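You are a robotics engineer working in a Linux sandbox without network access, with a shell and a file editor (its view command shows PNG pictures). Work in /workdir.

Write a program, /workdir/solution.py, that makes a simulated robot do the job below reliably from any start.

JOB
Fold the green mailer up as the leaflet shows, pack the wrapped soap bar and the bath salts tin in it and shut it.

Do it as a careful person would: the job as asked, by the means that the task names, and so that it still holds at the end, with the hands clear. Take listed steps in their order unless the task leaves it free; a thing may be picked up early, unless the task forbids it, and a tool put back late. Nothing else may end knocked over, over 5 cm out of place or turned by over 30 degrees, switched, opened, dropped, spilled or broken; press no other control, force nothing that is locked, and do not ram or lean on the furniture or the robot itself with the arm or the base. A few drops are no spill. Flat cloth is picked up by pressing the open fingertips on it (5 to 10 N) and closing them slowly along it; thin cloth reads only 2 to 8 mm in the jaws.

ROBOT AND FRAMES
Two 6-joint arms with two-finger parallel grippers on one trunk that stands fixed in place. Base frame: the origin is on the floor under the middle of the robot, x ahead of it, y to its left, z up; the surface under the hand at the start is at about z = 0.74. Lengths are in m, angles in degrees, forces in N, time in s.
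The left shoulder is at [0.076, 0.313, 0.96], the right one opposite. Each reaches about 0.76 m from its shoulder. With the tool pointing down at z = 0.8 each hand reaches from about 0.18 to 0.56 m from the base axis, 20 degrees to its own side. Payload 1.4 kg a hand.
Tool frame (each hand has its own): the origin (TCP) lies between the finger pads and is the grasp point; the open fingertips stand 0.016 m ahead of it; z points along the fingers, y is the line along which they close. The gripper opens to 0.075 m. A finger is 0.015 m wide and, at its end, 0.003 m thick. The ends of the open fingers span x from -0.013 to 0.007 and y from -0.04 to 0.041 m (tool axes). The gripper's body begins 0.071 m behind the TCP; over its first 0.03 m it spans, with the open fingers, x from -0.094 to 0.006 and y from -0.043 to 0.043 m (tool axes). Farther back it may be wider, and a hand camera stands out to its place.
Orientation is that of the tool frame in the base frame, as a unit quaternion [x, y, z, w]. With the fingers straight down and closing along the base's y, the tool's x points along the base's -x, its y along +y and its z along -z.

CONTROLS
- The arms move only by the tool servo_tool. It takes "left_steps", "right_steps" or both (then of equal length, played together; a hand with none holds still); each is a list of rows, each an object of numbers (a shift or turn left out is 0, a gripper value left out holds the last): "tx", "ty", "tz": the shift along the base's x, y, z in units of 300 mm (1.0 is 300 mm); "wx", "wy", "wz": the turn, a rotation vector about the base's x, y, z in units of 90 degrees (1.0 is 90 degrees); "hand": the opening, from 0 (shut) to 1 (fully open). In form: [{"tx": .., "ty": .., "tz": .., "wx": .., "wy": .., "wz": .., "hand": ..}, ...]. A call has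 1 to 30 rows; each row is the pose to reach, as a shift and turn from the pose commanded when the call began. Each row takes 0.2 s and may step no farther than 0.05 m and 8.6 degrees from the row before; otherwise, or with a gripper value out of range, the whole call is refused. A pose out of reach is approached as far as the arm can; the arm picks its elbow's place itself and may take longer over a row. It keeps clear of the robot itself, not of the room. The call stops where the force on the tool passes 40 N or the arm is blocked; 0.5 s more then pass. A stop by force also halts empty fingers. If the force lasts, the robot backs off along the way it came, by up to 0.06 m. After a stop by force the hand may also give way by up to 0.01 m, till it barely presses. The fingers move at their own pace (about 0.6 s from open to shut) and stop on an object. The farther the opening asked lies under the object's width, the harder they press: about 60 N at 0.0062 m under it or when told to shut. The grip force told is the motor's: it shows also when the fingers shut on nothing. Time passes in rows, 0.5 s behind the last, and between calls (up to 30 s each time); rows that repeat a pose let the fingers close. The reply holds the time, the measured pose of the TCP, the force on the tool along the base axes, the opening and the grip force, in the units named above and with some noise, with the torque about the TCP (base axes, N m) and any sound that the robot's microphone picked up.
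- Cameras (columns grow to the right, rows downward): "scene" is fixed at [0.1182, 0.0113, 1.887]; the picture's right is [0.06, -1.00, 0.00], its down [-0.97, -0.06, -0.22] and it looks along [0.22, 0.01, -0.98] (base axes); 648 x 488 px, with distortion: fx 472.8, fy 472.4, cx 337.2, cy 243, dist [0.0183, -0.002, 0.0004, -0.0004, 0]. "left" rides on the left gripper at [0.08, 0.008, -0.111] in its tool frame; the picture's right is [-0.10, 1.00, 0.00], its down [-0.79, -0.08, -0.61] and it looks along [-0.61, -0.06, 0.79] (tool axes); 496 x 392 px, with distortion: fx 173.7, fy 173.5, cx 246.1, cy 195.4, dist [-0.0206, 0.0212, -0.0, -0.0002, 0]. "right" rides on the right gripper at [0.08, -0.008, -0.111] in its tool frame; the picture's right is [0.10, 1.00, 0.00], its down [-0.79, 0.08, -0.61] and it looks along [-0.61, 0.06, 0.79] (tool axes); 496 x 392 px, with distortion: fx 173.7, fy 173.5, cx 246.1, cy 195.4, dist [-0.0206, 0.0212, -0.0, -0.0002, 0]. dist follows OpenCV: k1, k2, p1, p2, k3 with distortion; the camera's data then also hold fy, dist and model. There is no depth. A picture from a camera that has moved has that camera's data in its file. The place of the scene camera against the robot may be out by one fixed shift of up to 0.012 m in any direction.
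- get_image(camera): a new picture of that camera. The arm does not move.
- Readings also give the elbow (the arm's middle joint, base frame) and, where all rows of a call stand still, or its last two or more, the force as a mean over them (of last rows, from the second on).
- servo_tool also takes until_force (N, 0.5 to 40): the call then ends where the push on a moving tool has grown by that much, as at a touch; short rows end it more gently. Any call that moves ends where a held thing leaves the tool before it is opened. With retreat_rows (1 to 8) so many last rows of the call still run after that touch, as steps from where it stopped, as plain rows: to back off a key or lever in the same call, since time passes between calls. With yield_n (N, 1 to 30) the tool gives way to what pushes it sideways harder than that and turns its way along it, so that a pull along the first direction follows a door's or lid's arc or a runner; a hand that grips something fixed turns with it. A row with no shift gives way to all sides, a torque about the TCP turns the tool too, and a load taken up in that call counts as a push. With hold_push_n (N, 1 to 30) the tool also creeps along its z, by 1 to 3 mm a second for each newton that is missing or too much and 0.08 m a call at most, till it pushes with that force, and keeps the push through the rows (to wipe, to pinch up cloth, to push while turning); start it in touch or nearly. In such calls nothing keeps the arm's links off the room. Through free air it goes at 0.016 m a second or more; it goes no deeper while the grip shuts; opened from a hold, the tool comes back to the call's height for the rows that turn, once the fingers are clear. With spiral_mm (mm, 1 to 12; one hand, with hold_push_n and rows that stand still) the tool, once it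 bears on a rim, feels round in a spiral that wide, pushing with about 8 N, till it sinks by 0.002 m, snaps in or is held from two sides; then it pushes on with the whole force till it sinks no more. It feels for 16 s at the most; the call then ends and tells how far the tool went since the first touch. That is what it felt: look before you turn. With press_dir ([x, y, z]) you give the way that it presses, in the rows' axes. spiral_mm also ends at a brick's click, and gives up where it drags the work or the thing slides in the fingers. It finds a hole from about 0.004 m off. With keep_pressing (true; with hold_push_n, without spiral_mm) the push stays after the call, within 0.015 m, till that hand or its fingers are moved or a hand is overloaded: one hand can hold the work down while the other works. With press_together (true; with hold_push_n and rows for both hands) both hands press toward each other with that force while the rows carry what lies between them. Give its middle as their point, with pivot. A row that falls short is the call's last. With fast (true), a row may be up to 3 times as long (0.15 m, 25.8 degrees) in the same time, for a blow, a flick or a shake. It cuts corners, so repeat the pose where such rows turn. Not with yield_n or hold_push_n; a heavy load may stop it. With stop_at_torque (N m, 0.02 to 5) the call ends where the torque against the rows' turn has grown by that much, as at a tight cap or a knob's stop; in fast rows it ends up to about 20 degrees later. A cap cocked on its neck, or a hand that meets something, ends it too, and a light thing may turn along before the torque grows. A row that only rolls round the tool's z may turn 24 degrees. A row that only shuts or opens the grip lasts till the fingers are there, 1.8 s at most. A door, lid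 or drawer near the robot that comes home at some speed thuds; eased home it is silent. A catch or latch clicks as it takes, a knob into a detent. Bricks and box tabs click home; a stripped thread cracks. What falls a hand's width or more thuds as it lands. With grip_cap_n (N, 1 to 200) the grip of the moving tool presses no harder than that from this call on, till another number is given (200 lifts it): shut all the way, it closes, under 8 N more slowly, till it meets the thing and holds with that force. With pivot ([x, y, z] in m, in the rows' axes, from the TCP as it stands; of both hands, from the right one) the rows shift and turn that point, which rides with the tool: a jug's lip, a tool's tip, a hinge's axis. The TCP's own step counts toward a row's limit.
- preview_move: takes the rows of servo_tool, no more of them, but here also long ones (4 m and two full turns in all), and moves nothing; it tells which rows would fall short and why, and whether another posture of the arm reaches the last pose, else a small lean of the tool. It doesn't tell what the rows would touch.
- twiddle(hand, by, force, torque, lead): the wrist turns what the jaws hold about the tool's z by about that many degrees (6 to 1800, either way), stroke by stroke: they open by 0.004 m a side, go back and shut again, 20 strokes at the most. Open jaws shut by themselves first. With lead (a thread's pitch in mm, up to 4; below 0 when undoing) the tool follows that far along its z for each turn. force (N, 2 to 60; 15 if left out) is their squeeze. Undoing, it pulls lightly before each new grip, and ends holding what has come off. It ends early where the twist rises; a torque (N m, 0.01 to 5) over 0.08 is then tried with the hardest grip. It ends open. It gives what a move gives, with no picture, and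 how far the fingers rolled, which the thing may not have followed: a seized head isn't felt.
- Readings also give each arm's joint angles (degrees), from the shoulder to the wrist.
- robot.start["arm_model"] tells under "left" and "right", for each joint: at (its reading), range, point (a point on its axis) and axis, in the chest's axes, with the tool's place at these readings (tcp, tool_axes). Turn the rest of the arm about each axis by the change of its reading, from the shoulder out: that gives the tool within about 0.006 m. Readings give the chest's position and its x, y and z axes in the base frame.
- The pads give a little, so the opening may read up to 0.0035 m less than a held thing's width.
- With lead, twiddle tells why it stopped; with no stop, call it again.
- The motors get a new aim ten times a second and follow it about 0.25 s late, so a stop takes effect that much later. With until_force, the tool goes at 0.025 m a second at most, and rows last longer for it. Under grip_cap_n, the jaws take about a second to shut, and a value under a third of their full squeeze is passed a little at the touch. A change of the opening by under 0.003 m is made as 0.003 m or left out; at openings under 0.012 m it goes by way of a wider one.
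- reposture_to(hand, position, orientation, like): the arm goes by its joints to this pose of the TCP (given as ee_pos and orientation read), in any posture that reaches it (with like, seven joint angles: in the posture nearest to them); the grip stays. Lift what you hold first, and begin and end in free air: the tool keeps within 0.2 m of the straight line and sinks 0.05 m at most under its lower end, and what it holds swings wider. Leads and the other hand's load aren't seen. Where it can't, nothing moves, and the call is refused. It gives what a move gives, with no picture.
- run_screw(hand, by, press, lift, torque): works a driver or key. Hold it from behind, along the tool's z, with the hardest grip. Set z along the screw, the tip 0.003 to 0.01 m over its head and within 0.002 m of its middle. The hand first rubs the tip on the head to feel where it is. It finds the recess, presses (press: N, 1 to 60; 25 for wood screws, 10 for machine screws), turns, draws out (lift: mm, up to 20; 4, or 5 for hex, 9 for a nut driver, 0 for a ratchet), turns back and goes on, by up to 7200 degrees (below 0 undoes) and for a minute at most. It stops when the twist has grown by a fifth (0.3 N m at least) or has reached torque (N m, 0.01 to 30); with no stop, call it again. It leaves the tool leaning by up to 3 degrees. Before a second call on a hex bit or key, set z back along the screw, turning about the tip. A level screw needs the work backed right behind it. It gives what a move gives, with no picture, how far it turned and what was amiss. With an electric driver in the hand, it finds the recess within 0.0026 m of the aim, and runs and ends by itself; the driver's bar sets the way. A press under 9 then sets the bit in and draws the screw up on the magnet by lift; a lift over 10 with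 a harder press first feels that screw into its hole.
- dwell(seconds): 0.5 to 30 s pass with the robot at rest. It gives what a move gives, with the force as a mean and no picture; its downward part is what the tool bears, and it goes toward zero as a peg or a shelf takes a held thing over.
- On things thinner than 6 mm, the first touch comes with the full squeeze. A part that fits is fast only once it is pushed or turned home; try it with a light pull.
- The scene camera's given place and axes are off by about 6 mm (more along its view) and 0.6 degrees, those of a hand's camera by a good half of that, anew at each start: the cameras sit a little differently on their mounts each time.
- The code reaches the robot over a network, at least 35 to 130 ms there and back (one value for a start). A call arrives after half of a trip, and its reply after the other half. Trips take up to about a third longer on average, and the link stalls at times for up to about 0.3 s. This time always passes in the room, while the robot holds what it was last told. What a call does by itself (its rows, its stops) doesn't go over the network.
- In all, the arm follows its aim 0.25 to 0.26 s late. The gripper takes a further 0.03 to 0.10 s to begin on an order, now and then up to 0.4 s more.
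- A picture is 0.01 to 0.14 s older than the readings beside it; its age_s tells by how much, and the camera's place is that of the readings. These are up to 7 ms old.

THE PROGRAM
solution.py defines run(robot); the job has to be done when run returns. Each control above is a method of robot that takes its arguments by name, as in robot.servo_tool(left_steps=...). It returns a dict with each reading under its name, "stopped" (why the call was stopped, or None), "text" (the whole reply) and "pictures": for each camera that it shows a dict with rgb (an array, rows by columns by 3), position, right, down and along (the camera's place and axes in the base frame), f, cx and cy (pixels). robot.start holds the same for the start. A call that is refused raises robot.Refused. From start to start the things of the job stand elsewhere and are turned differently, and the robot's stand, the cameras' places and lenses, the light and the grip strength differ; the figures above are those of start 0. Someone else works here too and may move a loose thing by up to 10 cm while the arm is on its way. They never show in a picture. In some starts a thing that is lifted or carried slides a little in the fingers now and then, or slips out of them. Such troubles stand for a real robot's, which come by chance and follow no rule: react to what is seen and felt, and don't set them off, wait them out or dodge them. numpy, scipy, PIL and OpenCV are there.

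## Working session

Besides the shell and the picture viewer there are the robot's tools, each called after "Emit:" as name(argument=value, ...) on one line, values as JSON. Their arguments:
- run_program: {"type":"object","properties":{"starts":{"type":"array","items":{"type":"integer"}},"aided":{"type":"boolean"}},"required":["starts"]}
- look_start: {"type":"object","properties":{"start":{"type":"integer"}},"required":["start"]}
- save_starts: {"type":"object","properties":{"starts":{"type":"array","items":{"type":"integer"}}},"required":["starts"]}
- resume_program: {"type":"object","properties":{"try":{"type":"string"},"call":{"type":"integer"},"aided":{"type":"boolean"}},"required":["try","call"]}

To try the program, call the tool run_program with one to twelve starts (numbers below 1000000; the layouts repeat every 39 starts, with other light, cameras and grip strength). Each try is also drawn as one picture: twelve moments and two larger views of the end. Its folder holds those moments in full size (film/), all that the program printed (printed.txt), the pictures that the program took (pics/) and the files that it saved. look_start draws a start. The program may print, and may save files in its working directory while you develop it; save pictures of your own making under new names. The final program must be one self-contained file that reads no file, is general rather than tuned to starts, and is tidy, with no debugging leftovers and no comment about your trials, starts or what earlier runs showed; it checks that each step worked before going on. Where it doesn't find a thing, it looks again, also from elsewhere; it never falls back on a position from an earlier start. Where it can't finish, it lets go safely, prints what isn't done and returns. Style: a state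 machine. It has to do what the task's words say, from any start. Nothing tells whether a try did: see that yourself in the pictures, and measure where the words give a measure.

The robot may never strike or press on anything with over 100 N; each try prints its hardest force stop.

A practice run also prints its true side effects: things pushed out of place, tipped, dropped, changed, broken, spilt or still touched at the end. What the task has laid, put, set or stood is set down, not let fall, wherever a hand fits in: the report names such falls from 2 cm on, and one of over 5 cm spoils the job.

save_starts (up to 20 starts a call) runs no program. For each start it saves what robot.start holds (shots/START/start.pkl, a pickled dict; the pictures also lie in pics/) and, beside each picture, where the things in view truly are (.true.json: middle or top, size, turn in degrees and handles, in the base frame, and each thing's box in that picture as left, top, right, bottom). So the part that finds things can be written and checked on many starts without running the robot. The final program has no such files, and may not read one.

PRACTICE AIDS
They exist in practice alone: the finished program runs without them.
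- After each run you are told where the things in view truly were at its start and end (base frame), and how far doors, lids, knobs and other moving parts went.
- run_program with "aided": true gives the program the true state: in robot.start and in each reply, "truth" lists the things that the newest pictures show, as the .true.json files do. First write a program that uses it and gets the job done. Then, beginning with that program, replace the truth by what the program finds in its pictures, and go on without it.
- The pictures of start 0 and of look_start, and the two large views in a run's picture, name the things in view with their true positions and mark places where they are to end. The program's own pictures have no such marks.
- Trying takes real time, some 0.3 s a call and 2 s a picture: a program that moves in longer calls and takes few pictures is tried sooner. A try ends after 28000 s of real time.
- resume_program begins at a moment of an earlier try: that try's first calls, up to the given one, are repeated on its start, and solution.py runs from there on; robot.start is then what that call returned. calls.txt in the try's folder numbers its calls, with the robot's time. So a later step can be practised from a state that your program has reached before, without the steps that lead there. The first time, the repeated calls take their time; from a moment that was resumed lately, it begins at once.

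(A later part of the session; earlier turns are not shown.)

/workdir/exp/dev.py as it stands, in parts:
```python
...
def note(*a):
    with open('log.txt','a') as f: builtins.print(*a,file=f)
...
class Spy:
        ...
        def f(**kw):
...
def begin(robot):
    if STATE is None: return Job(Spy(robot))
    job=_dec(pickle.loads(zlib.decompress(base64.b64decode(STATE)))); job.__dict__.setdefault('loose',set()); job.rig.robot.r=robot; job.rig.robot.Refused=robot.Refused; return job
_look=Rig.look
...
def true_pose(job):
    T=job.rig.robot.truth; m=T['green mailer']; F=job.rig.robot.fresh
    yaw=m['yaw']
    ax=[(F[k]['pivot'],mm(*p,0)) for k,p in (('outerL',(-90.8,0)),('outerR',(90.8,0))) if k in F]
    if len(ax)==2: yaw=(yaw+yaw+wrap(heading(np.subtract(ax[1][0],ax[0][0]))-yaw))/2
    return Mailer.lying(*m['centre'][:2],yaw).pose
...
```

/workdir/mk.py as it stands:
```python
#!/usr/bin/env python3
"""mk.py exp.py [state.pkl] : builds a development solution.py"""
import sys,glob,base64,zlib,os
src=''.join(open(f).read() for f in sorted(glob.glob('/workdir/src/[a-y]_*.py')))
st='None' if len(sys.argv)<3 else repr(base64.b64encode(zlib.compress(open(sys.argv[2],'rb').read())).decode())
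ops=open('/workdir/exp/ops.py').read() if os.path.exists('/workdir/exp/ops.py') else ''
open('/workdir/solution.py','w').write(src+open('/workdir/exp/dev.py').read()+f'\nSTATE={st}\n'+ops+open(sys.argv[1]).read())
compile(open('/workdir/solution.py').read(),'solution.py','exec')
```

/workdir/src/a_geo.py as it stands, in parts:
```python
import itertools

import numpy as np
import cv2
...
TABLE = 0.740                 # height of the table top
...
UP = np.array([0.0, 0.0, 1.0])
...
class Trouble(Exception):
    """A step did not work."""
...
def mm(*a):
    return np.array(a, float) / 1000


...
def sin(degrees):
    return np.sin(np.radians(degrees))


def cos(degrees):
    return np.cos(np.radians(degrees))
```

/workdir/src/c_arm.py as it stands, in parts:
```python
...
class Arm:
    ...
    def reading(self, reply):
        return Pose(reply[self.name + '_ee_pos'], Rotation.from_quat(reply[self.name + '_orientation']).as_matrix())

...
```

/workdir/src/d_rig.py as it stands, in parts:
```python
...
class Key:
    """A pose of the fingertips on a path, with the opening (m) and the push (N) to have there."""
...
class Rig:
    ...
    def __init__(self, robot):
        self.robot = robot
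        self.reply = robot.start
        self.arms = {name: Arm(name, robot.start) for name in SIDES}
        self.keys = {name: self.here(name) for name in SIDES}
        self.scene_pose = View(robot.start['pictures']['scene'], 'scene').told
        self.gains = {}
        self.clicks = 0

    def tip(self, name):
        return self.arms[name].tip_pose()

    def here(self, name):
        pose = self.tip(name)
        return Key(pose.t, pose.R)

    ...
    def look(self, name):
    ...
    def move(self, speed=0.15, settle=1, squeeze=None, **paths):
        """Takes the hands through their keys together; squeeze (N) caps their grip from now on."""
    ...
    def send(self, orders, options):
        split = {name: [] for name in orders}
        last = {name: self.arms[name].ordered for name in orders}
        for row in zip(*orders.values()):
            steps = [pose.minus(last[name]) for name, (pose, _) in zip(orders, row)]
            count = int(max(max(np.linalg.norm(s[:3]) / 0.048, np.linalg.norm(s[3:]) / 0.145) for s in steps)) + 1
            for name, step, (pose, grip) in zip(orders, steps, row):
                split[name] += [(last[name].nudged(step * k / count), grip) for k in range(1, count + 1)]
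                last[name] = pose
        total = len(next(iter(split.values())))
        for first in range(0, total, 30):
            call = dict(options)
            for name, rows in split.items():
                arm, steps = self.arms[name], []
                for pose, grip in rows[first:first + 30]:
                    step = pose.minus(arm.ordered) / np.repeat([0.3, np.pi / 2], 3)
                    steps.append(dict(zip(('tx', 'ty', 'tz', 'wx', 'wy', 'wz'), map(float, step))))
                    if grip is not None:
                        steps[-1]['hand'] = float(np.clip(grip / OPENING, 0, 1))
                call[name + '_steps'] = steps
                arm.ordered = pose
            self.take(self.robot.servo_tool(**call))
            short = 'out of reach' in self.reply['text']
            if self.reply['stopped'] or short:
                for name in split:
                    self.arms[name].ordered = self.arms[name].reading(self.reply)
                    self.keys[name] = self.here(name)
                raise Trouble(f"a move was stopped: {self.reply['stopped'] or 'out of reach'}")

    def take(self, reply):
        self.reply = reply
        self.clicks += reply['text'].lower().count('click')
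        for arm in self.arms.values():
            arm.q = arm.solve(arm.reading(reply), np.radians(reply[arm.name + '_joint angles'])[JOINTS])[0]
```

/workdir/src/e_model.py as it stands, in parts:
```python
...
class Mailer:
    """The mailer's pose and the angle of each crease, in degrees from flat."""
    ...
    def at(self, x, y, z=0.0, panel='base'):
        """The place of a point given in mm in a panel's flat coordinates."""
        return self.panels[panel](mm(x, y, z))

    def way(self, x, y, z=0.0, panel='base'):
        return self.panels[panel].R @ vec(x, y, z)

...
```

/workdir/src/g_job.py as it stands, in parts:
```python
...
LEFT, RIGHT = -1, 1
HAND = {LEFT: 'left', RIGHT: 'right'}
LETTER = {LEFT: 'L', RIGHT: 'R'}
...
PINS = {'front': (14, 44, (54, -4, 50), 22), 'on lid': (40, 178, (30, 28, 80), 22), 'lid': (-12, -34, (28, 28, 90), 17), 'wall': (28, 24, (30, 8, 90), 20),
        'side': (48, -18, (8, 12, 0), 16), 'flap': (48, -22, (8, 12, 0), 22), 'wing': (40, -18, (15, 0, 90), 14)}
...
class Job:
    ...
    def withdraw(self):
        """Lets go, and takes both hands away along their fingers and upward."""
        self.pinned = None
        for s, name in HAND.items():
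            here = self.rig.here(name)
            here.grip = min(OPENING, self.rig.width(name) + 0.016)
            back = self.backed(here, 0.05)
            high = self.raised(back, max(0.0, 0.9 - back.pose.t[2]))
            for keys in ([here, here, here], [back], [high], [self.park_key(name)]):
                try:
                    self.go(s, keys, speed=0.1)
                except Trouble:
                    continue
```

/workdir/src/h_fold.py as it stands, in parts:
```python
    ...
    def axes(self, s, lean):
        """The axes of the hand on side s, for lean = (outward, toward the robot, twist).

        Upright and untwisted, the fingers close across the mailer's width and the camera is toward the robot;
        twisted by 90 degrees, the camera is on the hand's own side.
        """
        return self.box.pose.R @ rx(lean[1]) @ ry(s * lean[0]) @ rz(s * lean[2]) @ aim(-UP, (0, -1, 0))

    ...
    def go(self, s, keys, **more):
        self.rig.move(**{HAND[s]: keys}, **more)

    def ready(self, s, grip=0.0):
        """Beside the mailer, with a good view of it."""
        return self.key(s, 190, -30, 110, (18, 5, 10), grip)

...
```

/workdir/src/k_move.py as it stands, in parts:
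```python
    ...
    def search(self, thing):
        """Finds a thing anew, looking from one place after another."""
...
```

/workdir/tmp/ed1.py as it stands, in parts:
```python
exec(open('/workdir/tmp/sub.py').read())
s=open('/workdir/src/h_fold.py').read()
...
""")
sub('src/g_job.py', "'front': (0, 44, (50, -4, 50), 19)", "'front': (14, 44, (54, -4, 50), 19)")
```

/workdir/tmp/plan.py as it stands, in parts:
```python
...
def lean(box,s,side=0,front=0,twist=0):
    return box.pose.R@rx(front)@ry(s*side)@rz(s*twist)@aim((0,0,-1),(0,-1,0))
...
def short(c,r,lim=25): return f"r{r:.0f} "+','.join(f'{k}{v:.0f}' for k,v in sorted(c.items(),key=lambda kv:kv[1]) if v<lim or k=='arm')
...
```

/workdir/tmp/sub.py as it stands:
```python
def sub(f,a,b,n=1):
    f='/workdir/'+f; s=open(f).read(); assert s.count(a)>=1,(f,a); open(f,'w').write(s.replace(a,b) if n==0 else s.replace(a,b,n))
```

```bash
cd /workdir && grep -h "out of reach" runs/*/log.txt | cut -c1-260 | sed 's/[0-9]\+/N/g' | sort | uniq -c | sort -rn | head -12; grep -h -A3 "reposture" runs/09[23]*/log.txt | head -20 | cut -c1-250; grep -n "reposture" exp/*.py | head -3 | cut -c1-300
cat > exp/e83.py <<'E'
def probe(self,tag,lean,angles,s=LEFT,panel='front',edge=(55,-117.6),F=5,names=('front',),lever=61.6):
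    box = self.box; out = box.way(0,-1) if panel=='front' else box.way(s,0); name=HAND[s]; other=HAND[-s]
    start=box.at(s*edge[0],edge[1],0,panel)*(1,1,0)+(TABLE+0.003)*UP
    def acr(R): d=-R.T@out; return R@mm(np.clip(d[0]*20,-7,6),np.clip(d[1]*8,-2.5,2.5),0)
    def key(a, gap=0, push=1, down=0.0, speed=0.04, wait=0,up=0):
        R=self.axes(s,lean(a))
        return Key(start+(lever*sin(a)/1000+up)*UP + out * (gap-lever*(1-cos(a))) / 1000-acr(R), R, 0.0, -push*F * out - down * UP, wait, speed)
    def loc():
        p=self.rig.tip(name); f=(p.t+acr(p.R)-start)*1000
        return np.array([f@out,f[2]+3])
    def th():
        self.rig.look(name); T=self.rig.robot.fresh
        if names[0] not in T: self.rig.look(other); T=self.rig.robot.fresh
        return [T[n]['now'] for n in names if n in T]
    pk=self.rig.keys[other]; a=0; txt=''
    def pin(F): return Key(pk.pose.t,pk.pose.R,push=pk.push+0.7*F*out)
    try:
        self.go(s,[key(0,9,0,up=0.04,speed=None),key(0,9,0,up=0.01,speed=0.1),key(0,8,0),key(0,8,0,3)])
        self.rig.move(**{name:[key(0,0,0.3,3),key(0,0,0.7,3),key(0,0,1,3,wait=2),key(0,0,1,0.8,wait=1)],other:[pin(f*F) for f in (0,.4,1,1)]}); c=last=loc(); txt=str(np.round(c,1))
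        for a in angles:
            self.go(s,key(a)); l=loc()
            d=l-c; txt+=f' | {a}: {d[0]:.0f} {d[1]:.0f}'
            if np.hypot(lever+d[0],d[1])<lever-9: txt+=' POP'; break
        txt+=f' th {th()}'
    except Trouble as t: txt+=str(t)
    try:
        self.rig.move(**{name:[key(a,0,0,speed=0.1),key(a,14,0,up=0.008,speed=0.1),key(a,14,0,up=0.03,speed=0.1)],other:pin(0)})
    except Trouble as t: txt+=str(t)
    note('>',tag,txt,'set',th())
    self.rig.look('scene'); self.box=Mailer(self.shift@true_pose(self),self.box.angles)
def main(job):
    PINS['front']=(45,10,(48,0,50),18)
    job.pin(RIGHT,'front')
    job.go(LEFT,job.key(LEFT,55,-130,70,(25,-18,90)))
    probe(job,'twist 60',lambda a:(10,4,60),range(3,16,3))
    probe(job,'front outer',lambda a:(22,-6-a,90),range(4,33,4))
    job.go(LEFT,job.ready(LEFT))
    job.pin(RIGHT,'flap')
    probe(job,'flapL slope',lambda a:(30-a,7,90),range(5,51,5),LEFT,'innerL',(217,-24),names=('innerL','topL'))
    job.go(LEFT,job.ready(LEFT))
    PINS['flap']=(48,-22,(40,12,0),18)
    job.pin(LEFT,'flap')
    probe(job,'flapR outer',lambda a:(-6-a*0.9,7,0),range(5,46,5),RIGHT,'innerR',(217,-24),names=('innerR','topR'))
E
./mk.py exp/e83.py runs/091_start5/state_80.pkl
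```

```text
     23    TEXT N left hand out of reach, approached as far as the arm can: row N (row N: the arm would meet the robot's body; short by N.N m and N.N degrees)
     12 TROUBLE a move was stopped: out of reach
     10    TEXT N right hand out of reach, approached as far as the arm can: row N (row N: the arm would meet the other arm; short by N.N m and N.N degrees)
      9 a move was stopped: out of reach
      8    TEXT N left hand out of reach, approached as far as the arm can: row N (row N: the arm would meet the other arm; short by N.N m and N.N degrees)
      8     raise Trouble(f"a move was stopped: {self.reply['stopped'] or 'out of reach'}")
      2 <run_path>.Trouble: a move was stopped: out of reach
      1 left hand out of reach, approached as far as the arm can: row N (row N: the arm would meet the robot's body; short by N.N m and N.N degrees)
      1 GIVE UP a move was stopped: out of reach
      1 > shut -N FN a move was stopped: out of reach
      1 > outer N a move was stopped: out of reach
      1    TEXT N right hand out of reach, approached as far as the arm can: row N (row N: the arm would meet the robot's body; short by N.N m and N.N degrees)
reposture [0.288, 0.3613, 0.9759] 130.1 clock: 130.1
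left_ee_pos: [0.288, 0.3613, 0.9759]
left_orientation: [0.205, 0.978, 0.04, 0.027]
left_ft_force: [2.7, -0.6, 0.6]
exp/e75.py:6:    rep_=r.reposture_to(hand='left',position=[float(x) for x in arm.ordered.t],orientation=[float(x) for x in Rotation.from_matrix(arm.ordered.R).as_quat()],like=rep_['left_joint angles']); note('reposture',rep_['left_ee_pos'],rep_['clock'],rep_['text'][:600])
```

Emit:
resume_program(try="091_start5", call=80, aided=true)

```text
start 5: the program ran to its end; ended at 189 s after 50 calls; force stops 0; side effects: pillow box is still touched; picture: runs/101_start5/film.png
truly, at the start (base frame, m): green mailer middle [0.339, 0.135, 0.741], turned -120.0 degrees; wrapped soap bar middle [0.478, 0.261, 0.751], turned 83.0 degrees; green mailer inside top [0.343, 0.133, 0.742], turned -120.0 degrees; bath salts tin middle [0.578, -0.073, 0.749], turned -6.0 degrees; green mailer left front ear middle [0.321, 0.276, 0.741], turned to -0.0 degrees (shut 90.0, open 0.0); green mailer front wall middle [0.264, 0.178, 0.741], turned to -0.0 degrees (shut 90.0, open 0.0); green mailer left outer wall middle [0.4, 0.241, 0.741], turned to -0.0 degrees (shut 90.0, open 0.0); green mailer left wall top middle [0.416, 0.27, 0.741], turned to 0.0 degrees (shut 90.0, open 0.0); green mailer left inner wall middle [0.433, 0.298, 0.741], turned to -0.0 degrees (shut 90.0, open 0.0); green mailer left back ear middle [0.47, 0.191, 0.741], turned to 0.0 degrees (shut 90.0, open 0.0); green mailer back wall middle [0.415, 0.092, 0.741], turned to 0.0 degrees (shut 90.0, open 0.0); green mailer right front ear middle [0.209, 0.079, 0.741], turned to -0.0 degrees (shut 90.0, open 0.0); green mailer right outer wall middle [0.279, 0.029, 0.741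], turned to -0.0 degrees (shut 90.0, open 0.0); leaflet middle [0.626, -0.365, 0.873], turned -77.0 degrees; green mailer right wall top middle [0.262, 0.0, 0.741], turned to -0.0 degrees (shut 90.0, open 0.0); green mailer left lid wing middle [0.543, 0.14, 0.741], turned to 0.0 degrees (shut 90.0, open 0.0)
truly, at the end (base frame, m): green mailer middle [0.378, 0.005, 0.741], turned -91.0 degrees; wrapped soap bar middle [0.518, 0.454, 0.749], turned 4.0 degrees; green mailer inside top [0.382, 0.005, 0.742], turned -91.0 degrees; bath salts tin middle [0.366, -0.472, 0.749], turned -10.0 degrees; green mailer left outer wall middle [0.38, 0.127, 0.741], turned to 0.1 degrees (shut 90.0, open 0.0); green mailer left front ear middle [0.294, 0.119, 0.741], turned to 0.0 degrees (shut 90.0, open 0.0); green mailer front wall middle [0.291, 0.006, 0.741], turned to 0.3 degrees (shut 90.0, open 0.0); green mailer right inner wall middle [0.374, -0.183, 0.744], turned to 6.6 degrees (shut 90.0, open 0.0); green mailer left wall top middle [0.381, 0.16, 0.741], turned to -0.1 degrees (shut 90.0, open 0.0); green mailer right wall top middle [0.375, -0.151, 0.741], turned to -1.6 degrees (shut 90.0, open 0.0); green mailer right outer wall middle [0.375, -0.117, 0.741], turned to 0.1 degrees (shut 90.0, open 0.0); green mailer left back ear middle [0.465, 0.116, 0.741], turned to 0.0 degrees (shut 90.0, open 0.0); green mailer back wall middle [0.465, 0.003, 0.741], turned to -0.0 degrees (shut 90.0, open 0.0); green mailer left inner wall middle [0.381, 0.193, 0.741], turned to -0.0 degrees (shut 90.0, open 0.0); green mailer right front ear middle [0.29, -0.107, 0.741], turned to 0.0 degrees (shut 90.0, open 0.0); green mailer right back ear middle [0.461, -0.11, 0.741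], turned to 0.0 degrees (shut 90.0, open 0.0)
truly, parts that move: green mailer left front ear turns from 90 (shut) to 0 (open) degrees: -0 at the start, -0 to -0 on the way, 0 at the end; green mailer front wall turns from 90 (shut) to 0 (open) degrees: -0 at the start, -0 to 5.3 on the way, 0.3 at the end; green mailer left outer wall turns from 90 (shut) to 0 (open) degrees: -0 at the start, -0 to 0.1 on the way, 0.1 at the end; green mailer left wall top turns from 90 (shut) to 0 (open) degrees: 0 at the start, -0.1 to 0 on the way, -0.1 at the end; green mailer left inner wall turns from 90 (shut) to 0 (open) degrees: -0 at the start, -0 to 0.1 on the way, -0 at the end; green mailer left back ear turns from 90 (shut) to 0 (open) degrees: 0 at the start, 0 to 0 on the way, 0 at the end; green mailer back wall turns from 90 (shut) to 0 (open) degrees: 0 at the start, 0 to 0 on the way, -0 at the end; green mailer right front ear turns from 90 (shut) to 0 (open) degrees: -0 at the start, -0 to -0 on the way, 0 at the end
```

```bash
cd /workdir && ./lg 260 | grep -v SEE
```

```text
== /workdir/runs/101_start5
> twist 60 the left hand cannot reach [0.235 0.071 0.767]the left hand cannot reach [0.244 0.071 0.742] set [0.0]
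> front outer [-2.7  4.8] | 4: -0 1 | 8: -1 6 | 12: -29 13 POP th [0.3] set [0.3]
> flapL slope [4.3 6.3] | 5: -26 7 POP th [-0.0, -0.1] set [-0.0, -0.1]
> flapR outer [-0.9  2.5] | 5: -1 6 | 10: -1 11 | 15: -3 17 | 20: -5 22 | 25: -7 27 | 30: -10 31 | 35: -13 37 | 40: -18 41 | 45: -38 34 POP th [6.6, -1.6] set [6.6, -1.6]
SAVED call 130 t=188.3 end
```

```bash
cd /workdir && python3 - <<'E'
s=open('exp/e83.py').read()
s=s[:s.index('def main')]
s=s.replace("return np.array([f@out,f[2]+3])","return np.array([f@out,f[2]+3,f@np.cross(UP,out)])")
s=s.replace("txt+=f' | {a}: {d[0]:.0f} {d[1]:.0f}'","txt+=f' | {d[0]:.0f} {d[1]:.0f} {d[2]:.1f}'")
s=s.replace("note('>',tag,txt,'set',th())","note('>',tag,txt)")
s+='''def main(job):
    PINS['front']=(50,10,(48,0,10),20)
    for s in (LEFT,RIGHT):
        job.pin(-s,'front')
        job.go(s,job.key(s,55,-130,70,(25,-18,90)))
        for along,t0,k,F in ((0,-8,1,5),(0,-20,0,5),(0,-14,0.5,8),(12,-14,0.5,5),(22,-20,0,5),(22,-14,0.5,8)):
            probe(job,f'{HAND[s]} {along} {t0} {k} F{F}',lambda a:(along,t0-k*a,90),(4,8,11,14),s,edge=(60,-117.6),F=F)
        job.go(s,job.ready(s))
'''
open('exp/e84.py','w').write(s)
E
./mk.py exp/e84.py runs/091_start5/state_80.pkl
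```

```text
(no output)
```

Emit:
resume_program(try="091_start5", call=80, aided=true)

```text
start 5: the program ran to its end; ended at 257 s after 105 calls; force stops 0; side effects: pillow box is still touched; picture: runs/102_start5/film.png
truly, at the start (base frame, m): green mailer middle [0.339, 0.135, 0.741], turned -120.0 degrees; wrapped soap bar middle [0.478, 0.261, 0.751], turned 83.0 degrees; green mailer inside top [0.343, 0.133, 0.742], turned -120.0 degrees; bath salts tin middle [0.578, -0.073, 0.749], turned -6.0 degrees; green mailer left front ear middle [0.321, 0.276, 0.741], turned to -0.0 degrees (shut 90.0, open 0.0); green mailer front wall middle [0.264, 0.178, 0.741], turned to -0.0 degrees (shut 90.0, open 0.0); green mailer left outer wall middle [0.4, 0.241, 0.741], turned to -0.0 degrees (shut 90.0, open 0.0); green mailer left wall top middle [0.416, 0.27, 0.741], turned to 0.0 degrees (shut 90.0, open 0.0); green mailer left inner wall middle [0.433, 0.298, 0.741], turned to -0.0 degrees (shut 90.0, open 0.0); green mailer left back ear middle [0.47, 0.191, 0.741], turned to 0.0 degrees (shut 90.0, open 0.0); green mailer back wall middle [0.415, 0.092, 0.741], turned to 0.0 degrees (shut 90.0, open 0.0); green mailer right front ear middle [0.209, 0.079, 0.741], turned to -0.0 degrees (shut 90.0, open 0.0); green mailer right outer wall middle [0.279, 0.029, 0.741], turned to -0.0 degrees (shut 90.0, open 0.0); leaflet middle [0.626, -0.365, 0.873], turned -77.0 degrees; green mailer right wall top middle [0.262, 0.0, 0.741], turned to -0.0 degrees (shut 90.0, open 0.0); green mailer left lid wing middle [0.543, 0.14, 0.741], turned to 0.0 degrees (shut 90.0, open 0.0)
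truly, at the end (base frame, m): green mailer middle [0.397, 0.003, 0.741], turned -88.0 degrees; wrapped soap bar middle [0.518, 0.454, 0.749], turned 4.0 degrees; green mailer inside top [0.401, 0.003, 0.742], turned -88.0 degrees; bath salts tin middle [0.366, -0.472, 0.749], turned -10.0 degrees; green mailer left outer wall middle [0.393, 0.125, 0.741], turned to 0.0 degrees (shut 90.0, open 0.0); green mailer left back ear middle [0.479, 0.119, 0.741], turned to 0.0 degrees (shut 90.0, open 0.0); green mailer left wall top middle [0.392, 0.158, 0.741], turned to -0.0 degrees (shut 90.0, open 0.0); green mailer back wall middle [0.484, 0.006, 0.741], turned to 0.0 degrees (shut 90.0, open 0.0); green mailer left front ear middle [0.308, 0.113, 0.741], turned to 0.1 degrees (shut 90.0, open 0.0); green mailer front wall middle [0.31, 0.0, 0.741], turned to 0.0 degrees (shut 90.0, open 0.0); green mailer left inner wall middle [0.391, 0.191, 0.741], turned to 0.0 degrees (shut 90.0, open 0.0); green mailer right inner wall middle [0.403, -0.185, 0.741], turned to 0.1 degrees (shut 90.0, open 0.0); green mailer right wall top middle [0.402, -0.152, 0.741], turned to -0.0 degrees (shut 90.0, open 0.0); green mailer right outer wall middle [0.401, -0.119, 0.741], turned to 0.0 degrees (shut 90.0, open 0.0); green mailer right front ear middle [0.315, -0.113, 0.741], turned to 0.1 degrees (shut 90.0, open 0.0); green mailer left lid wing middle [0.567, 0.114, 0.741], turned to 0.0 degrees (shut 90.0, open 0.0)
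truly, parts that move: green mailer left front ear turns from 90 (shut) to 0 (open) degrees: -0 at the start, -0 to 0.1 on the way, 0.1 at the end; green mailer front wall turns from 90 (shut) to 0 (open) degrees: -0 at the start, -0 to 10.7 on the way, 0 at the end; green mailer left outer wall turns from 90 (shut) to 0 (open) degrees: -0 at the start, -0 to -0 on the way, 0 at the end; green mailer left wall top turns from 90 (shut) to 0 (open) degrees: 0 at the start, 0 to 0 on the way, -0 at the end; green mailer left inner wall turns from 90 (shut) to 0 (open) degrees: -0 at the start, -0 to 0.1 on the way, 0 at the end; green mailer left back ear turns from 90 (shut) to 0 (open) degrees: 0 at the start, 0 to 0 on the way, 0 at the end; green mailer back wall turns from 90 (shut) to 0 (open) degrees: 0 at the start, 0 to 0 on the way, 0 at the end; green mailer right front ear turns from 90 (shut) to 0 (open) degrees: -0 at the start, -0 to 0.1 on the way, 0.1 at the end
```

```bash
cd /workdir && ./lg 200 | grep -v SEE
```

```text
== /workdir/runs/102_start5
> left 0 -8 1 F5 [-1.4  2.3 -1.2] | -2 4 -1.5 | -3 8 -1.9 | -4 11 -1.9 | -21 12 6.6 POP th [0.1]
> left 0 -20 0 F5 [-2.1  1.6 -1.2] | -1 3 -0.7 | -2 7 -1.1 | -14 10 3.0 POP th [-0.0]
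> left 0 -14 0.5 F8 [-7.4  2.4 -3.9] | -4 4 -1.6 | -45 10 20.0 POP th [0.1]
> left 12 -14 0.5 F5 [-2.3  3.1 -2.4] | -2 4 -1.3 | -2 8 -1.3 | -30 11 11.3 POP th [0.0]
> left 22 -20 0 F5 [-3.3  4.  -1.4] | -1 1 -0.9 | -0 2 -0.2 | -2 7 -1.3 | -2 10 -0.8 th [8.1]
> left 22 -14 0.5 F8 [-5.7  4.1 -2.7] | -56 11 19.1 POP th [0.0]
> right 0 -8 1 F5 [-1.3  1.1 -0.1] | -4 5 2.0 | -5 9 2.1 | -26 12 -8.6 POP th [0.0]
> right 0 -20 0 F5 [-2.9  0.3 -0.6] | -2 3 0.7 | -2 6 1.0 | -21 13 -10.1 POP th [0.0]
> right 0 -14 0.5 F8 [-3.9  0.7  1.5] | -42 4 -17.5 POP th [0.0]
> right 12 -14 0.5 F5 [-2.2  1.8  0.3] | -1 4 0.7 | -2 8 0.7 | -29 13 -13.2 POP th [0.0]
> right 22 -20 0 F5 [-3.3  2.9  2.6] | -2 0 0.7 | -2 4 0.5 | -2 7 0.7 | -29 18 -17.5 POP th [0.3]
> right 22 -14 0.5 F8 [-5.3  3.2  2.8] | -52 13 -21.7 POP th [0.0]
SAVED call 185 t=256.7 end
```

```bash
cd /workdir && ls old old/src_085 && grep -n "def tip_up" -A26 old/src_085/*.py | cut -d- -f3- | cut -c1-170 | head -60; grep -n "tip_up(" -B3 -A3 old/src_085/*.py | cut -d/ -f3- | cut -c1-190 | tail -32; grep -n "^PINS" -A2 old/src_085/*.py | cut -c1-220; grep -l "tipped" runs/*/log.txt | tr '\n' ' '
```

```text
old:
dev_086.py
src_085

old/src_085:
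a_geo.py
b_cam.py
c_arm.py
d_rig.py
e_model.py
f_see.py
g_job.py
h_fold.py
i_walls.py
j_lid.py
old/src_085/h_fold.py:42:    def tip_up(self, s, panel, edge, normal, lean, stages, force):
        """Bends an edge up off the table by friction: the overhanging fingers push against it and rise quickly.

        stages are the creases' angles on the way.
        """
        box, R = self.box, self.axes(s, lean)
        out = box.way(*unit((s * normal[0], normal[1], 0)))

        def key(point, gap, push=0.0, down=0.0, speed=0.03, wait=0):
            return Key(point + out * gap / 1000, R, 0.0, -push * out - down * UP, wait, speed)

        now = box.at(s * edge[0], edge[1], 0, panel)
        below = (now[2] - TABLE - 0.002) * UP
        foot, path = now - below, [box.folded(**stage).at(s * edge[0], edge[1], 0, panel) - below for stage in stages]
        gap = 2 + 1000 * below[2] * 0.3
        self.go(s, [key(foot + 0.06 * UP, gap + 9, speed=None), key(foot + 0.012 * UP, gap + 9, speed=0.1),
                    key(foot, gap + 8), key(foot, gap + 8, 0, 3)])
        self.go(s, [key(foot, 2, force, 3), key(foot, 2, force, 0.5, wait=1)])
        self.go(s, [*[key(point, 2, force, speed=0.07) for point in path], key(path[-1], 2, force, wait=1),
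                    key(path[-1], 6, speed=0.1), key(path[-1], 30, speed=0.1)])

    def on_face(self, s, panel, plan, angle, rest, gap=0.0, speed=0.06):
        """The key at which the shut fingers hold a panel at this angle by its outer face.

        plan gives, for some angles, the hand's lean and the point of the panel that the fingertips bear on.
        """
        bent = self.box.folded(**{panel: angle})
h_fold.py-39-
h_fold.py-40-    # ------------------------------------------------------------ folding
h_fold.py-41-
h_fold.py:42:    def tip_up(self, s, panel, edge, normal, lean, stages, force):
h_fold.py-43-        """Bends an edge up off the table by friction: the overhanging fingers push against it and rise quickly.
h_fold.py-44-
h_fold.py-45-        stages are the creases' angles on the way.
runs/079_start8/log.txt runs/091_start19/log.txt runs/091_start26/log.txt runs/091_start5/log.txt runs/091_start8/log.txt runs/093_start5/log.txt runs/098_start5/log.txt 
```

```bash
cd /workdir && grep -H "\. tipped" runs/0[0-8]*/log.txt runs/09[01]*/log.txt | sed 's/runs.//; s/.log.txt//; s/M \[.*tilt [0-9]*//' | cut -c1-150 | head -70
```

```text
091_start19:[79]   . tipped  
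091_start19:[90]   . tipped  
091_start19:[101]   . tipped  front=1
091_start19:[112]   . tipped  front=1
091_start19:[123]   . tipped  front=1
091_start26:[146]   . tipped  front=1
091_start26:[157]   . tipped  front=1
091_start26:[168]   . tipped  front=1
091_start26:[179]   . tipped  
091_start26:[190]   . tipped  
091_start5:[88]   . tipped  front=1
091_start5:[99]   . tipped  
091_start5:[110]   . tipped  front=1
091_start5:[121]   . tipped  
091_start5:[132]   . tipped  front=1
091_start8:[79]   . tipped  front=1
091_start8:[90]   . tipped  front=1
091_start8:[101]   . tipped  
091_start8:[112]   . tipped  
091_start8:[123]   . tipped  
```

```bash
cd /workdir && grep -n "tip_up(" -A1 exp/*.py old/*.py old/src_085/i_walls.py | grep -v "def tip_up" | cut -c1-260 | tail -24; grep -n "PINS *=" -A1 exp/*.py old/*.py old/src_085/*.py | cut -c1-260 | tail -6; grep -n "def lift_\|def tip" exp/*.py old/*.py | cut -c1-120 | tail; grep -h "tipped" runs/079_start8/log.txt | cut -c1-200
```

```text
--
exp/e33.py:8:    job.tip_up(s,'back','wingR',(s*104,215.6),(s*0.345,0.938),(-8,24,70),40,5)
exp/e33.py-9-    obs(job,'lid up'); save(job)
--
exp/e35.py:6:    job.tip_up(s,'back','wingR',(s*104,215.6),(s*0.345,0.938),(-8,24,70),40,5)
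exp/e35.py-7-    obs(job,'lid up'); job.box=b=job.box.folded(lid=14,back=0)
--
exp/e37.py:5:        job.tip_up(s,'front',(45,-117.6),(0,-1),(20,-18,90),[dict(front=a) for a in (20,32,44)],5.5); sync(job,'front up',('right',))
exp/e37.py-6-        if job.box.angles['front']>7: break
--
exp/e37.py:10:        job.tip_up(s,'wingR',(104,215.6),(0.345,0.938),(-4,24,70),[dict(back=a/4,lid=a) for a in (20,35,50)],5); obs(job,'lid up')
exp/e37.py-11-        if job.box.angles['lid']>11: break
--
exp/e40.py:5:        job.tip_up(s,'wingR',(104,215.6),(0.345,0.938),(8,25,70),[dict(back=a/4,lid=a) for a in (20,35,50)],5); obs(job,'lid up')
exp/e40.py-6-        if job.box.angles['lid']>11: break
--
exp/e44.py:10:        job.tip_up(s,'innerR',(217,-30),(1,0),(-20,10,0),[dict(topR=a/2,innerR=a/2) for a in (20,35,50)],5); obs(job,'flap up')
exp/e44.py-11-        if job.box.angles['innerR']+job.box.angles['topR']>9: break
--
exp/e57.py:12:        job.tip_up(s,'innerL',(217,-30),(1,0),(-20,10,0),[dict(topL=a/2,innerL=a/2) for a in (20,35,50)],5); obs(job,'flap up')
exp/e57.py-13-        if job.box.angles['innerL']+job.box.angles['topL']>9: break
--
exp/e62.py:7:        job.tip_up(s,'innerR',(217,-30),(1,0),(-20,10,0),[dict(topR=a/2,innerR=a/2) for a in (20,35,50)],5)
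exp/e62.py-8-        obs(job,'tipped'); dry(job,innerR=15)
[243] tipped M [0.366, 0.01, 0.741] yaw -89.0 tilt 0 front=91 back=87 lid=-34 topR=1 innerR=12 earFR=90 earBR=89 outerL=90 topL=89 innerL=90 earBL=90 wingL=1
```

```bash
cd /workdir && grep -H "front up\|flap up\|lid up" runs/0[3-8]*/log.txt | sed 's/runs.//; s/.log.txt//; s/_start/ s/' | sed -E 's/M \[([^]]*)\] yaw ([-0-9.]*) tilt [0-9]*//; s/ (ear[A-Z]*|outer[LR]|wing[LR]|tuck)=[-0-9]+//g' | cut -c1-120 | head -60; sed -n 1,8p exp/e37.py | cut -c1-240; sed -n 1,14p exp/e30.py | cut -c1-220
```

```text
047 s8:[93] lid up  front=85
049 s8:[78] lid up  front=8
051 s8:[56] front up  front=4
051 s8:[58] front up  front=15
051 s8:[68] lid up  front=15 back=1 lid=-1
051 s8:[72] lid up  front=15
051 s8:[76] lid up  front=15
051 s8:[80] lid up  front=15
055 s8:[70] lid up  front=15 lid=2
055 s8:[76] lid up  front=15 lid=23
059 s8:[164] flap up  front=69 back=81 innerR=14
073 s8:[178] flap up  front=92 back=79 topL=1 innerL=13
074 s8:[178] flap up  front=92 back=92 topL=-1 innerL=1
074 s8:[184] flap up  front=92 back=92 innerL=15
def main(job):
    rig=job.rig; s=1; sync(job)
    K=lambda x,y,z,l,**k: job.key(s,x,y,z,l,**k); L=lambda x,y,z,l,**k: job.key(-s,x,y,z,l,**k); P=(28,28,90)
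    for i in range(1 if 'DRY' in globals() else 4):
        job.tip_up(s,'front',(45,-117.6),(0,-1),(20,-18,90),[dict(front=a) for a in (20,32,44)],5.5); sync(job,'front up',('right',))
        if job.box.angles['front']>7: break
    job.go(s,[K(130,-100,130,(25,5,80)),job.ready(s)])
    job.pin(-s,-12,-34,P,17,job.let_up(-s)); obs(job,'pinned'); save(job)
def main(job):
    rig=job.rig; sync(job); s=1; X=45; N=3.8
    b=job.box.folded(front=0)
    leans={15:(2,-10,90),30:(4,-6,90),60:(16,12,90),90:(24,20,90),130:(28,25,90)}
    def ln(a): return [np.interp(a,list(leans),c) for c in np.transpose(list(leans.values()))]
    def key(a,gap,push=0,down=0,lift=0.0,speed=0.03,**k):
        bent=b.folded(front=a)
        return Key(bent.at(s*X,-117.6,0,'front')+b.way(0,-1,0)*gap/1000+(lift+0.001-a*1e-4)*UP,job.axes(s,ln(a)),0.0,push*b.way(0,1,0)-down*UP,speed=speed,**k)
    job.go(s,[key(0,7,lift=0.05,speed=None),key(0,7,lift=0.012,speed=0.08),key(0,7),key(0,7,0,1),key(0,2,N,1),key(0,2,N,0,wait=1)]); rep(job,'right','in')
    job.go(s,[key(a,2,N,speed=0.015) for a in (2,4,6,8,12,16)]); job.peek(s,'16')
    job.go(s,[key(a,2+a/25,np.interp(a,[20,60],[N,2.5]),speed=0.03) for a in range(20,41,4)]); job.peek(s,'40')
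    job.go(s,[key(a,2+a/25,np.interp(a,[20,60],[N,2.5]),speed=0.03) for a in range(44,61,4)]); job.peek(s,'60'); save(job)
    job.go(s,[job.on_face(s,'front',(s*X,-106),leans,a,0) for a in (70,80,90)]); job.peek(s,'90')
    job.press_over(s,'front',(s*X,-106),leans,90,160)
```

```bash
cd /workdir && cat > exp/e85.py <<'E'
def probe(self,tag,s,panel,edge,lever,names,roll=(-8,22),F=6,F2=4,tilt=7,rise=5.5,end=13,tw=(3,8)):
    box = self.box; out = box.way(0,-1) if panel=='front' else box.way(s,0); name=HAND[s]; other=HAND[-s]; opening=0.066
    start=box.at(s*edge[0],edge[1],0,panel)*(1,1,0)+(TABLE+0.002)*UP
    def axes(along,t): return self.axes(s,(along,tilt,90+t) if panel=='front' else (tilt,along,t))
    y=np.sign(axes(0,0)[:,1]@out)*opening*500; corners=[mm(-7,y,0),mm(6,y,0)]
    B,A=sorted(corners,key=lambda c:(axes(roll[1],0)@c)[2])
    sg=np.sign((axes(0,5)@(A-B))@out)
    def key(h,along,t, F=0, gap=0, down=0.0, speed=0.04, wait=0,up=0):
        R=axes(along,sg*t)
        return Key(start+(h/1000+up)*UP + out * (gap-lever+np.sqrt(lever**2-h*h)) / 1000-R@A, R, opening, -F * out - down * UP, wait, speed)
    def loc():
        p=self.rig.tip(name); f=(p(A)-start)*1000
        return np.array([f@out,f[2]+2,f@np.cross(UP,out)])
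    def th():
        self.rig.look(name); T=self.rig.robot.fresh
        if names[0] not in T: self.rig.look(other); T=self.rig.robot.fresh
        return [T[n]['now'] for n in names if n in T]
    pk=self.rig.keys[other]; txt=''; h=0
    def pin(F): return Key(pk.pose.t,pk.pose.R,push=pk.push+0.7*F*out)
    def rec(c):
        d=loc()-c; return f' | {d[0]:.0f} {d[1]:.0f} {d[2]:.1f}'
    a=(0,roll[0],-tw[0])
    try:
        self.go(s,[key(*a,0,9,up=0.04,speed=None),key(*a,0,9,up=0.01,speed=0.1),key(*a,0,8),key(*a,0,8,3)])
        self.rig.move(**{name:[key(*a,F*.3,0,3),key(*a,F*.7,0,3),key(*a,F,0,3,wait=2),key(*a,F,0,0.8,wait=1)],other:[pin(f*F) for f in (0,.4,1,1)]}); c=loc(); txt=str(np.round(c,1))
        self.go(s,key(rise,roll[0],-tw[0],F)); txt+=rec(c)
        self.go(s,[key(rise,roll[1],-tw[0],F)]); txt+=rec(c)
        self.go(s,[key(rise,roll[1],tw[1],F)]); txt+=rec(c)+f' th {th()}'
        h=lever*sin(end)
        self.rig.move(**{name:[key(x,roll[1],tw[1],f) for x,f in zip(np.linspace(rise,h,4),(F,F2,F2,F2))],other:[pin(F),pin(F2)]}); txt+=rec(c)
        txt+=f' th {th()}'
    except Trouble as t: txt+=str(t)
    try:
        self.rig.move(**{name:[key(h,roll[1],tw[1],speed=0.1),key(h,roll[1],tw[1],0,14,up=0.008,speed=0.1),key(h,roll[1],tw[1],0,14,up=0.03,speed=0.1)],other:pin(0)})
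    except Trouble as t: txt+=str(t)
    note('>',HAND[s],panel,roll,F,tag,txt)
    self.rig.look('scene'); self.box=Mailer(self.shift@true_pose(self),self.box.angles)
def main(job):
    PINS['front']=(14,44,(50,-4,50),22)
    for s in (LEFT,RIGHT):
        job.pin(-s,'front')
        job.go(s,job.key(s,55,-130,70,(15,-10,90)))
        for roll,F in (((-5,22),6),((8,-14),6),((-5,22),5)):
            probe(job,'',s,'front',(50,-117.6),61.6,('front',),roll,F,3.5,tilt=6)
        job.go(s,job.ready(s))
    for s in (LEFT,RIGHT):
        job.pin(-s,'flap'); L=LETTER[s]
        for roll,end in (((8,-20),20),((-5,22),50)):
            probe(job,'',s,'inner'+L,(217,-24),62,('inner'+L,'top'+L),roll,6,3,rise=7,end=end)
        job.go(s,job.ready(s))
'''
E
sed -i '$d' exp/e85.py; ./mk.py exp/e85.py runs/091_start5/state_80.pkl
```

```text
(no output)
```

Emit:
resume_program(try="091_start5", call=80, aided=true)

```text
start 5: the program ran to its end; ended at 231 s after 72 calls; force stops 1, the hardest at 40 N; side effects: pillow box is still touched; picture: runs/103_start5/film.png
truly, at the start (base frame, m): green mailer middle [0.339, 0.135, 0.741], turned -120.0 degrees; wrapped soap bar middle [0.478, 0.261, 0.751], turned 83.0 degrees; green mailer inside top [0.343, 0.133, 0.742], turned -120.0 degrees; bath salts tin middle [0.578, -0.073, 0.749], turned -6.0 degrees; green mailer left front ear middle [0.321, 0.276, 0.741], turned to -0.0 degrees (shut 90.0, open 0.0); green mailer front wall middle [0.264, 0.178, 0.741], turned to -0.0 degrees (shut 90.0, open 0.0); green mailer left outer wall middle [0.4, 0.241, 0.741], turned to -0.0 degrees (shut 90.0, open 0.0); green mailer left wall top middle [0.416, 0.27, 0.741], turned to 0.0 degrees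 (shut 90.0, open 0.0); green mailer left inner wall middle [0.433, 0.298, 0.741], turned to -0.0 degrees (shut 90.0, open 0.0); green mailer left back ear middle [0.47, 0.191, 0.741], turned to 0.0 degrees (shut 90.0, open 0.0); green mailer back wall middle [0.415, 0.092, 0.741], turned to 0.0 degrees (shut 90.0, open 0.0); green mailer right front ear middle [0.209, 0.079, 0.741], turned to -0.0 degrees (shut 90.0, open 0.0); green mailer right outer wall middle [0.279, 0.029, 0.741], turned to -0.0 degrees (shut 90.0, open 0.0); leaflet middle [0.626, -0.365, 0.873], turned -77.0 degrees; green mailer right wall top middle [0.262, 0.0, 0.741], turned to -0.0 degrees (shut 90.0, open 0.0); green mailer left lid wing middle [0.543, 0.14, 0.741], turned to 0.0 degrees (shut 90.0, open 0.0)
truly, at the end (base frame, m): green mailer middle [0.378, 0.004, 0.741], turned -91.0 degrees; wrapped soap bar middle [0.518, 0.454, 0.749], turned 4.0 degrees; green mailer inside top [0.382, 0.004, 0.742], turned -91.0 degrees; bath salts tin middle [0.366, -0.472, 0.749], turned -10.0 degrees; green mailer right outer wall middle [0.376, -0.118, 0.741], turned to 0.0 degrees (shut 90.0, open 0.0); green mailer front wall middle [0.291, 0.006, 0.741], turned to 0.2 degrees (shut 90.0, open 0.0); green mailer back wall middle [0.465, 0.003, 0.741], turned to -0.0 degrees (shut 90.0, open 0.0); green mailer right front ear middle [0.291, -0.107, 0.741], turned to 0.0 degrees (shut 90.0, open 0.0); green mailer right wall top middle [0.376, -0.151, 0.741], turned to -0.1 degrees (shut 90.0, open 0.0); green mailer right back ear middle [0.462, -0.11, 0.741], turned to 0.0 degrees (shut 90.0, open 0.0); green mailer left inner wall middle [0.381, 0.193, 0.741], turned to 0.0 degrees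 (shut 90.0, open 0.0); green mailer left wall top middle [0.38, 0.16, 0.741], turned to -0.0 degrees (shut 90.0, open 0.0); green mailer right inner wall middle [0.375, -0.184, 0.741], turned to 0.1 degrees (shut 90.0, open 0.0); green mailer left outer wall middle [0.38, 0.126, 0.741], turned to 0.0 degrees (shut 90.0, open 0.0); green mailer left front ear middle [0.294, 0.119, 0.741], turned to 0.0 degrees (shut 90.0, open 0.0); green mailer left back ear middle [0.465, 0.116, 0.741], turned to 0.0 degrees (shut 90.0, open 0.0)
truly, parts that move: green mailer left front ear turns from 90 (shut) to 0 (open) degrees: -0 at the start, -0 to -0 on the way, 0 at the end; green mailer front wall turns from 90 (shut) to 0 (open) degrees: -0 at the start, -0 to 9.3 on the way, 0.2 at the end; green mailer left outer wall turns from 90 (shut) to 0 (open) degrees: -0 at the start, -0 to -0 on the way, 0 at the end; green mailer left wall top turns from 90 (shut) to 0 (open) degrees: 0 at the start, 0 to 0 on the way, -0 at the end; green mailer left inner wall turns from 90 (shut) to 0 (open) degrees: -0 at the start, -0 to 0.1 on the way, 0 at the end; green mailer left back ear turns from 90 (shut) to 0 (open) degrees: 0 at the start, 0 to 0 on the way, 0 at the end; green mailer back wall turns from 90 (shut) to 0 (open) degrees: 0 at the start, 0 to 0 on the way, -0 at the end; green mailer right front ear turns from 90 (shut) to 0 (open) degrees: -0 at the start, -0 to -0 on the way, 0 at the end
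```

```bash
cd /workdir && ./lg 220 | grep -v SEE
```

```text
== /workdir/runs/103_start5
> left front (-5, 22) 6  [-1.2  3.2 -1.9] | -2 2 -1.1 | -41 14 14.2 | -42 15 12.3 th [0.9] | -26 17 6.7 th [0.9]
> left front (8, -14) 6  [-2.5  3.4 -1.6] | -2 2 -0.6 | -0 3 0.8 | 2 4 0.6 th [4.4] | 3 9 1.2 th [9.3]
> left front (-5, 22) 5  [-1.3  2.9 -1.1] | -3 3 -1.4 | -2 5 -2.6 | -1 5 -2.5 th [4.9] | -0 9 -2.2 th [8.4]
> right front (-5, 22) 6  [-1.1  1.5  0.4] | -3 2 1.5 | -42 17 -13.5 | -42 17 -14.3 th [0.8] | -27 19 -7.9 th [0.8]
   TEXT 137 right hand out of reach, approached as far as the arm can: row 1 (row 1: the arm would meet the other arm; short by 0.002 m and 3.0 degrees)
> right front (8, -14) 6  [-2.6  1.9  1.8] | -2 2 1.5 | -1 5 -0.4a move was stopped: out of reach
> right front (-5, 22) 5  [-53.9   4.5 -20.1] | -1 1 1.7 | -14 12 -4.5 | -16 10 -1.1 th [-0.0] | -6 16 0.6 th [-0.0]
   TEXT 152 stopped in row 14 (right hand): the force on the tool passed its limit at 40 N 
Traceback (most recent call last):
  File "solution.py", line 2029, in run
    try: main(job)
         ~~~~^^^^^
  File "solution.py", line 2127, in main
    job.pin(-s,'flap'); L=LETTER[s]
    ~~~~~~~^^^^^^^^^^^
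  File "solution.py", line 1171, in pin
    self.go(s, [over, self.key(s, x, y, 40, lean), self.key(s, x, y, 12, lean),
    ~~~~~~~^^^^^^^^^^^^^^^^^^^^^^^^^^^^^^^^^^^^^^^^^^^^^^^^^^^^^^^^^^^^^^^^^^^^
  File "solution.py", line 1133, in go
    self.rig.move(**{HAND[s]: keys}, **more)
    ~~~~~~~~~~~~~^^^^^^^^^^^^^^^^^^^^^^^^^^^
  File "solution.py", line 381, in move
    self.send(orders, {'grip_cap_n': squeeze} if squeeze else {})
    ~~~~~~~~~^^^^^^^^^^^^^^^^^^^^^^^^^^^^^^^^^^^^^^^^^^^^^^^^^^^^
  File "solution.py", line 424, in send
    raise Trouble(f"a move was stopped: {self.reply['stopped'] or 'out of reach'}")
<run_path>.Trouble: a move was stopped: stopped in row 14 (right hand): the force on the tool passed its limit at 40 N 

SAVED call 152 t=231.2 end
```

```bash
cd /workdir && python3 - <<'E'
exec(open('/workdir/tmp/sub.py').read())
sub('src/a_geo.py',"import itertools\n","import itertools\nimport re\n")
sub('src/d_rig.py','''            short = 'out of reach' in self.reply['text']
            if self.reply['stopped'] or short:
                for name in split:
                    self.arms[name].ordered = self.arms[name].reading(self.reply)
                    self.keys[name] = self.here(name)
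                raise Trouble(f"a move was stopped: {self.reply['stopped'] or 'out of reach'}")
''','''            short = re.search(r'out of reach[^:]*: rows? (\\d+)', self.reply['text'])
            if self.reply['stopped'] or short:
                for name, rows in split.items():
                    arm = self.arms[name]
                    arm.ordered = rows[first + int(short[1]) - 1][0] if short else arm.reading(self.reply)
                    self.keys[name] = self.here(name)
                    self.astray.add(name)
                raise Trouble(f"a move was stopped: {self.reply['stopped'] or 'out of reach'}")

    def realign(self, name):
        """In free air: makes the hand's standing order certain again after a move that was cut short."""
        if name in self.astray:
            goal = self.arms[name].ordered
            self.take(self.robot.reposture_to(hand=name, position=goal.t.tolist(), like=self.reply[name + '_joint angles'],
                                              orientation=Rotation.from_matrix(goal.R).as_quat().tolist()))
            self.astray.remove(name)
''')
sub('src/d_rig.py',"        self.clicks = 0\n","        self.clicks = 0\n        self.astray = set()\n")
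sub('src/g_job.py',"""                except Trouble:
                    continue
""","""                except Trouble:
                    continue
            self.rig.realign(name)
""")
sub('exp/dev.py',"job.__dict__.setdefault('loose',set()); job.rig.robot.r=robot","job.__dict__.setdefault('loose',set()); job.rig.__dict__.setdefault('astray',set()); job.rig.robot.r=robot")
s=open('exp/e85.py').read()
s=s.replace("        self.go(s,key(rise,roll[0],-tw[0],F)); txt+=rec(c)\n","""        want=rise; rise+=2
        for _ in range(3):
            self.go(s,key(rise,roll[0],-tw[0],F)); got=loc()[1]-c[1]
            if got>want-0.7: break
            rise+=want-got
        txt+=rec(c)
""")
s=s.replace("h=lever*sin(end)","h=lever*sin(end)+2")
s=s[:s.index('def main')]+'''def main(job):
    PINS['front']=(14,44,(50,-4,50),22)
    for s in (LEFT,RIGHT):
        job.pin(-s,'front')
        job.go(s,job.key(s,55,-130,70,(15,-10,90)))
        for roll,F,tw in (((-3,18),6,(3,8)),((-3,18),5,(5,8)),((-3,18),6,(6,8)),((-3,18),5,(3,8))):
            probe(job,tw,s,'front',(55,-117.6),61.6,('front',),roll,F,3.5,tilt=6,tw=tw,rise=5)
        job.go(s,job.ready(s))
    for s in (LEFT,RIGHT):
        job.pin(-s,'flap'); L=LETTER[s]
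        for roll,end in (((8,-20),20),((-4,20),20),((-4,20),50)):
            probe(job,'',s,'inner'+L,(217,-24),62,('inner'+L,'top'+L),roll,6,3,rise=7,end=end,tw=(4,8))
        job.go(s,job.ready(s))
'''
open('exp/e85.py','w').write(s)
E
./mk.py exp/e85.py runs/091_start5/state_80.pkl
```

```text
(no output)
```

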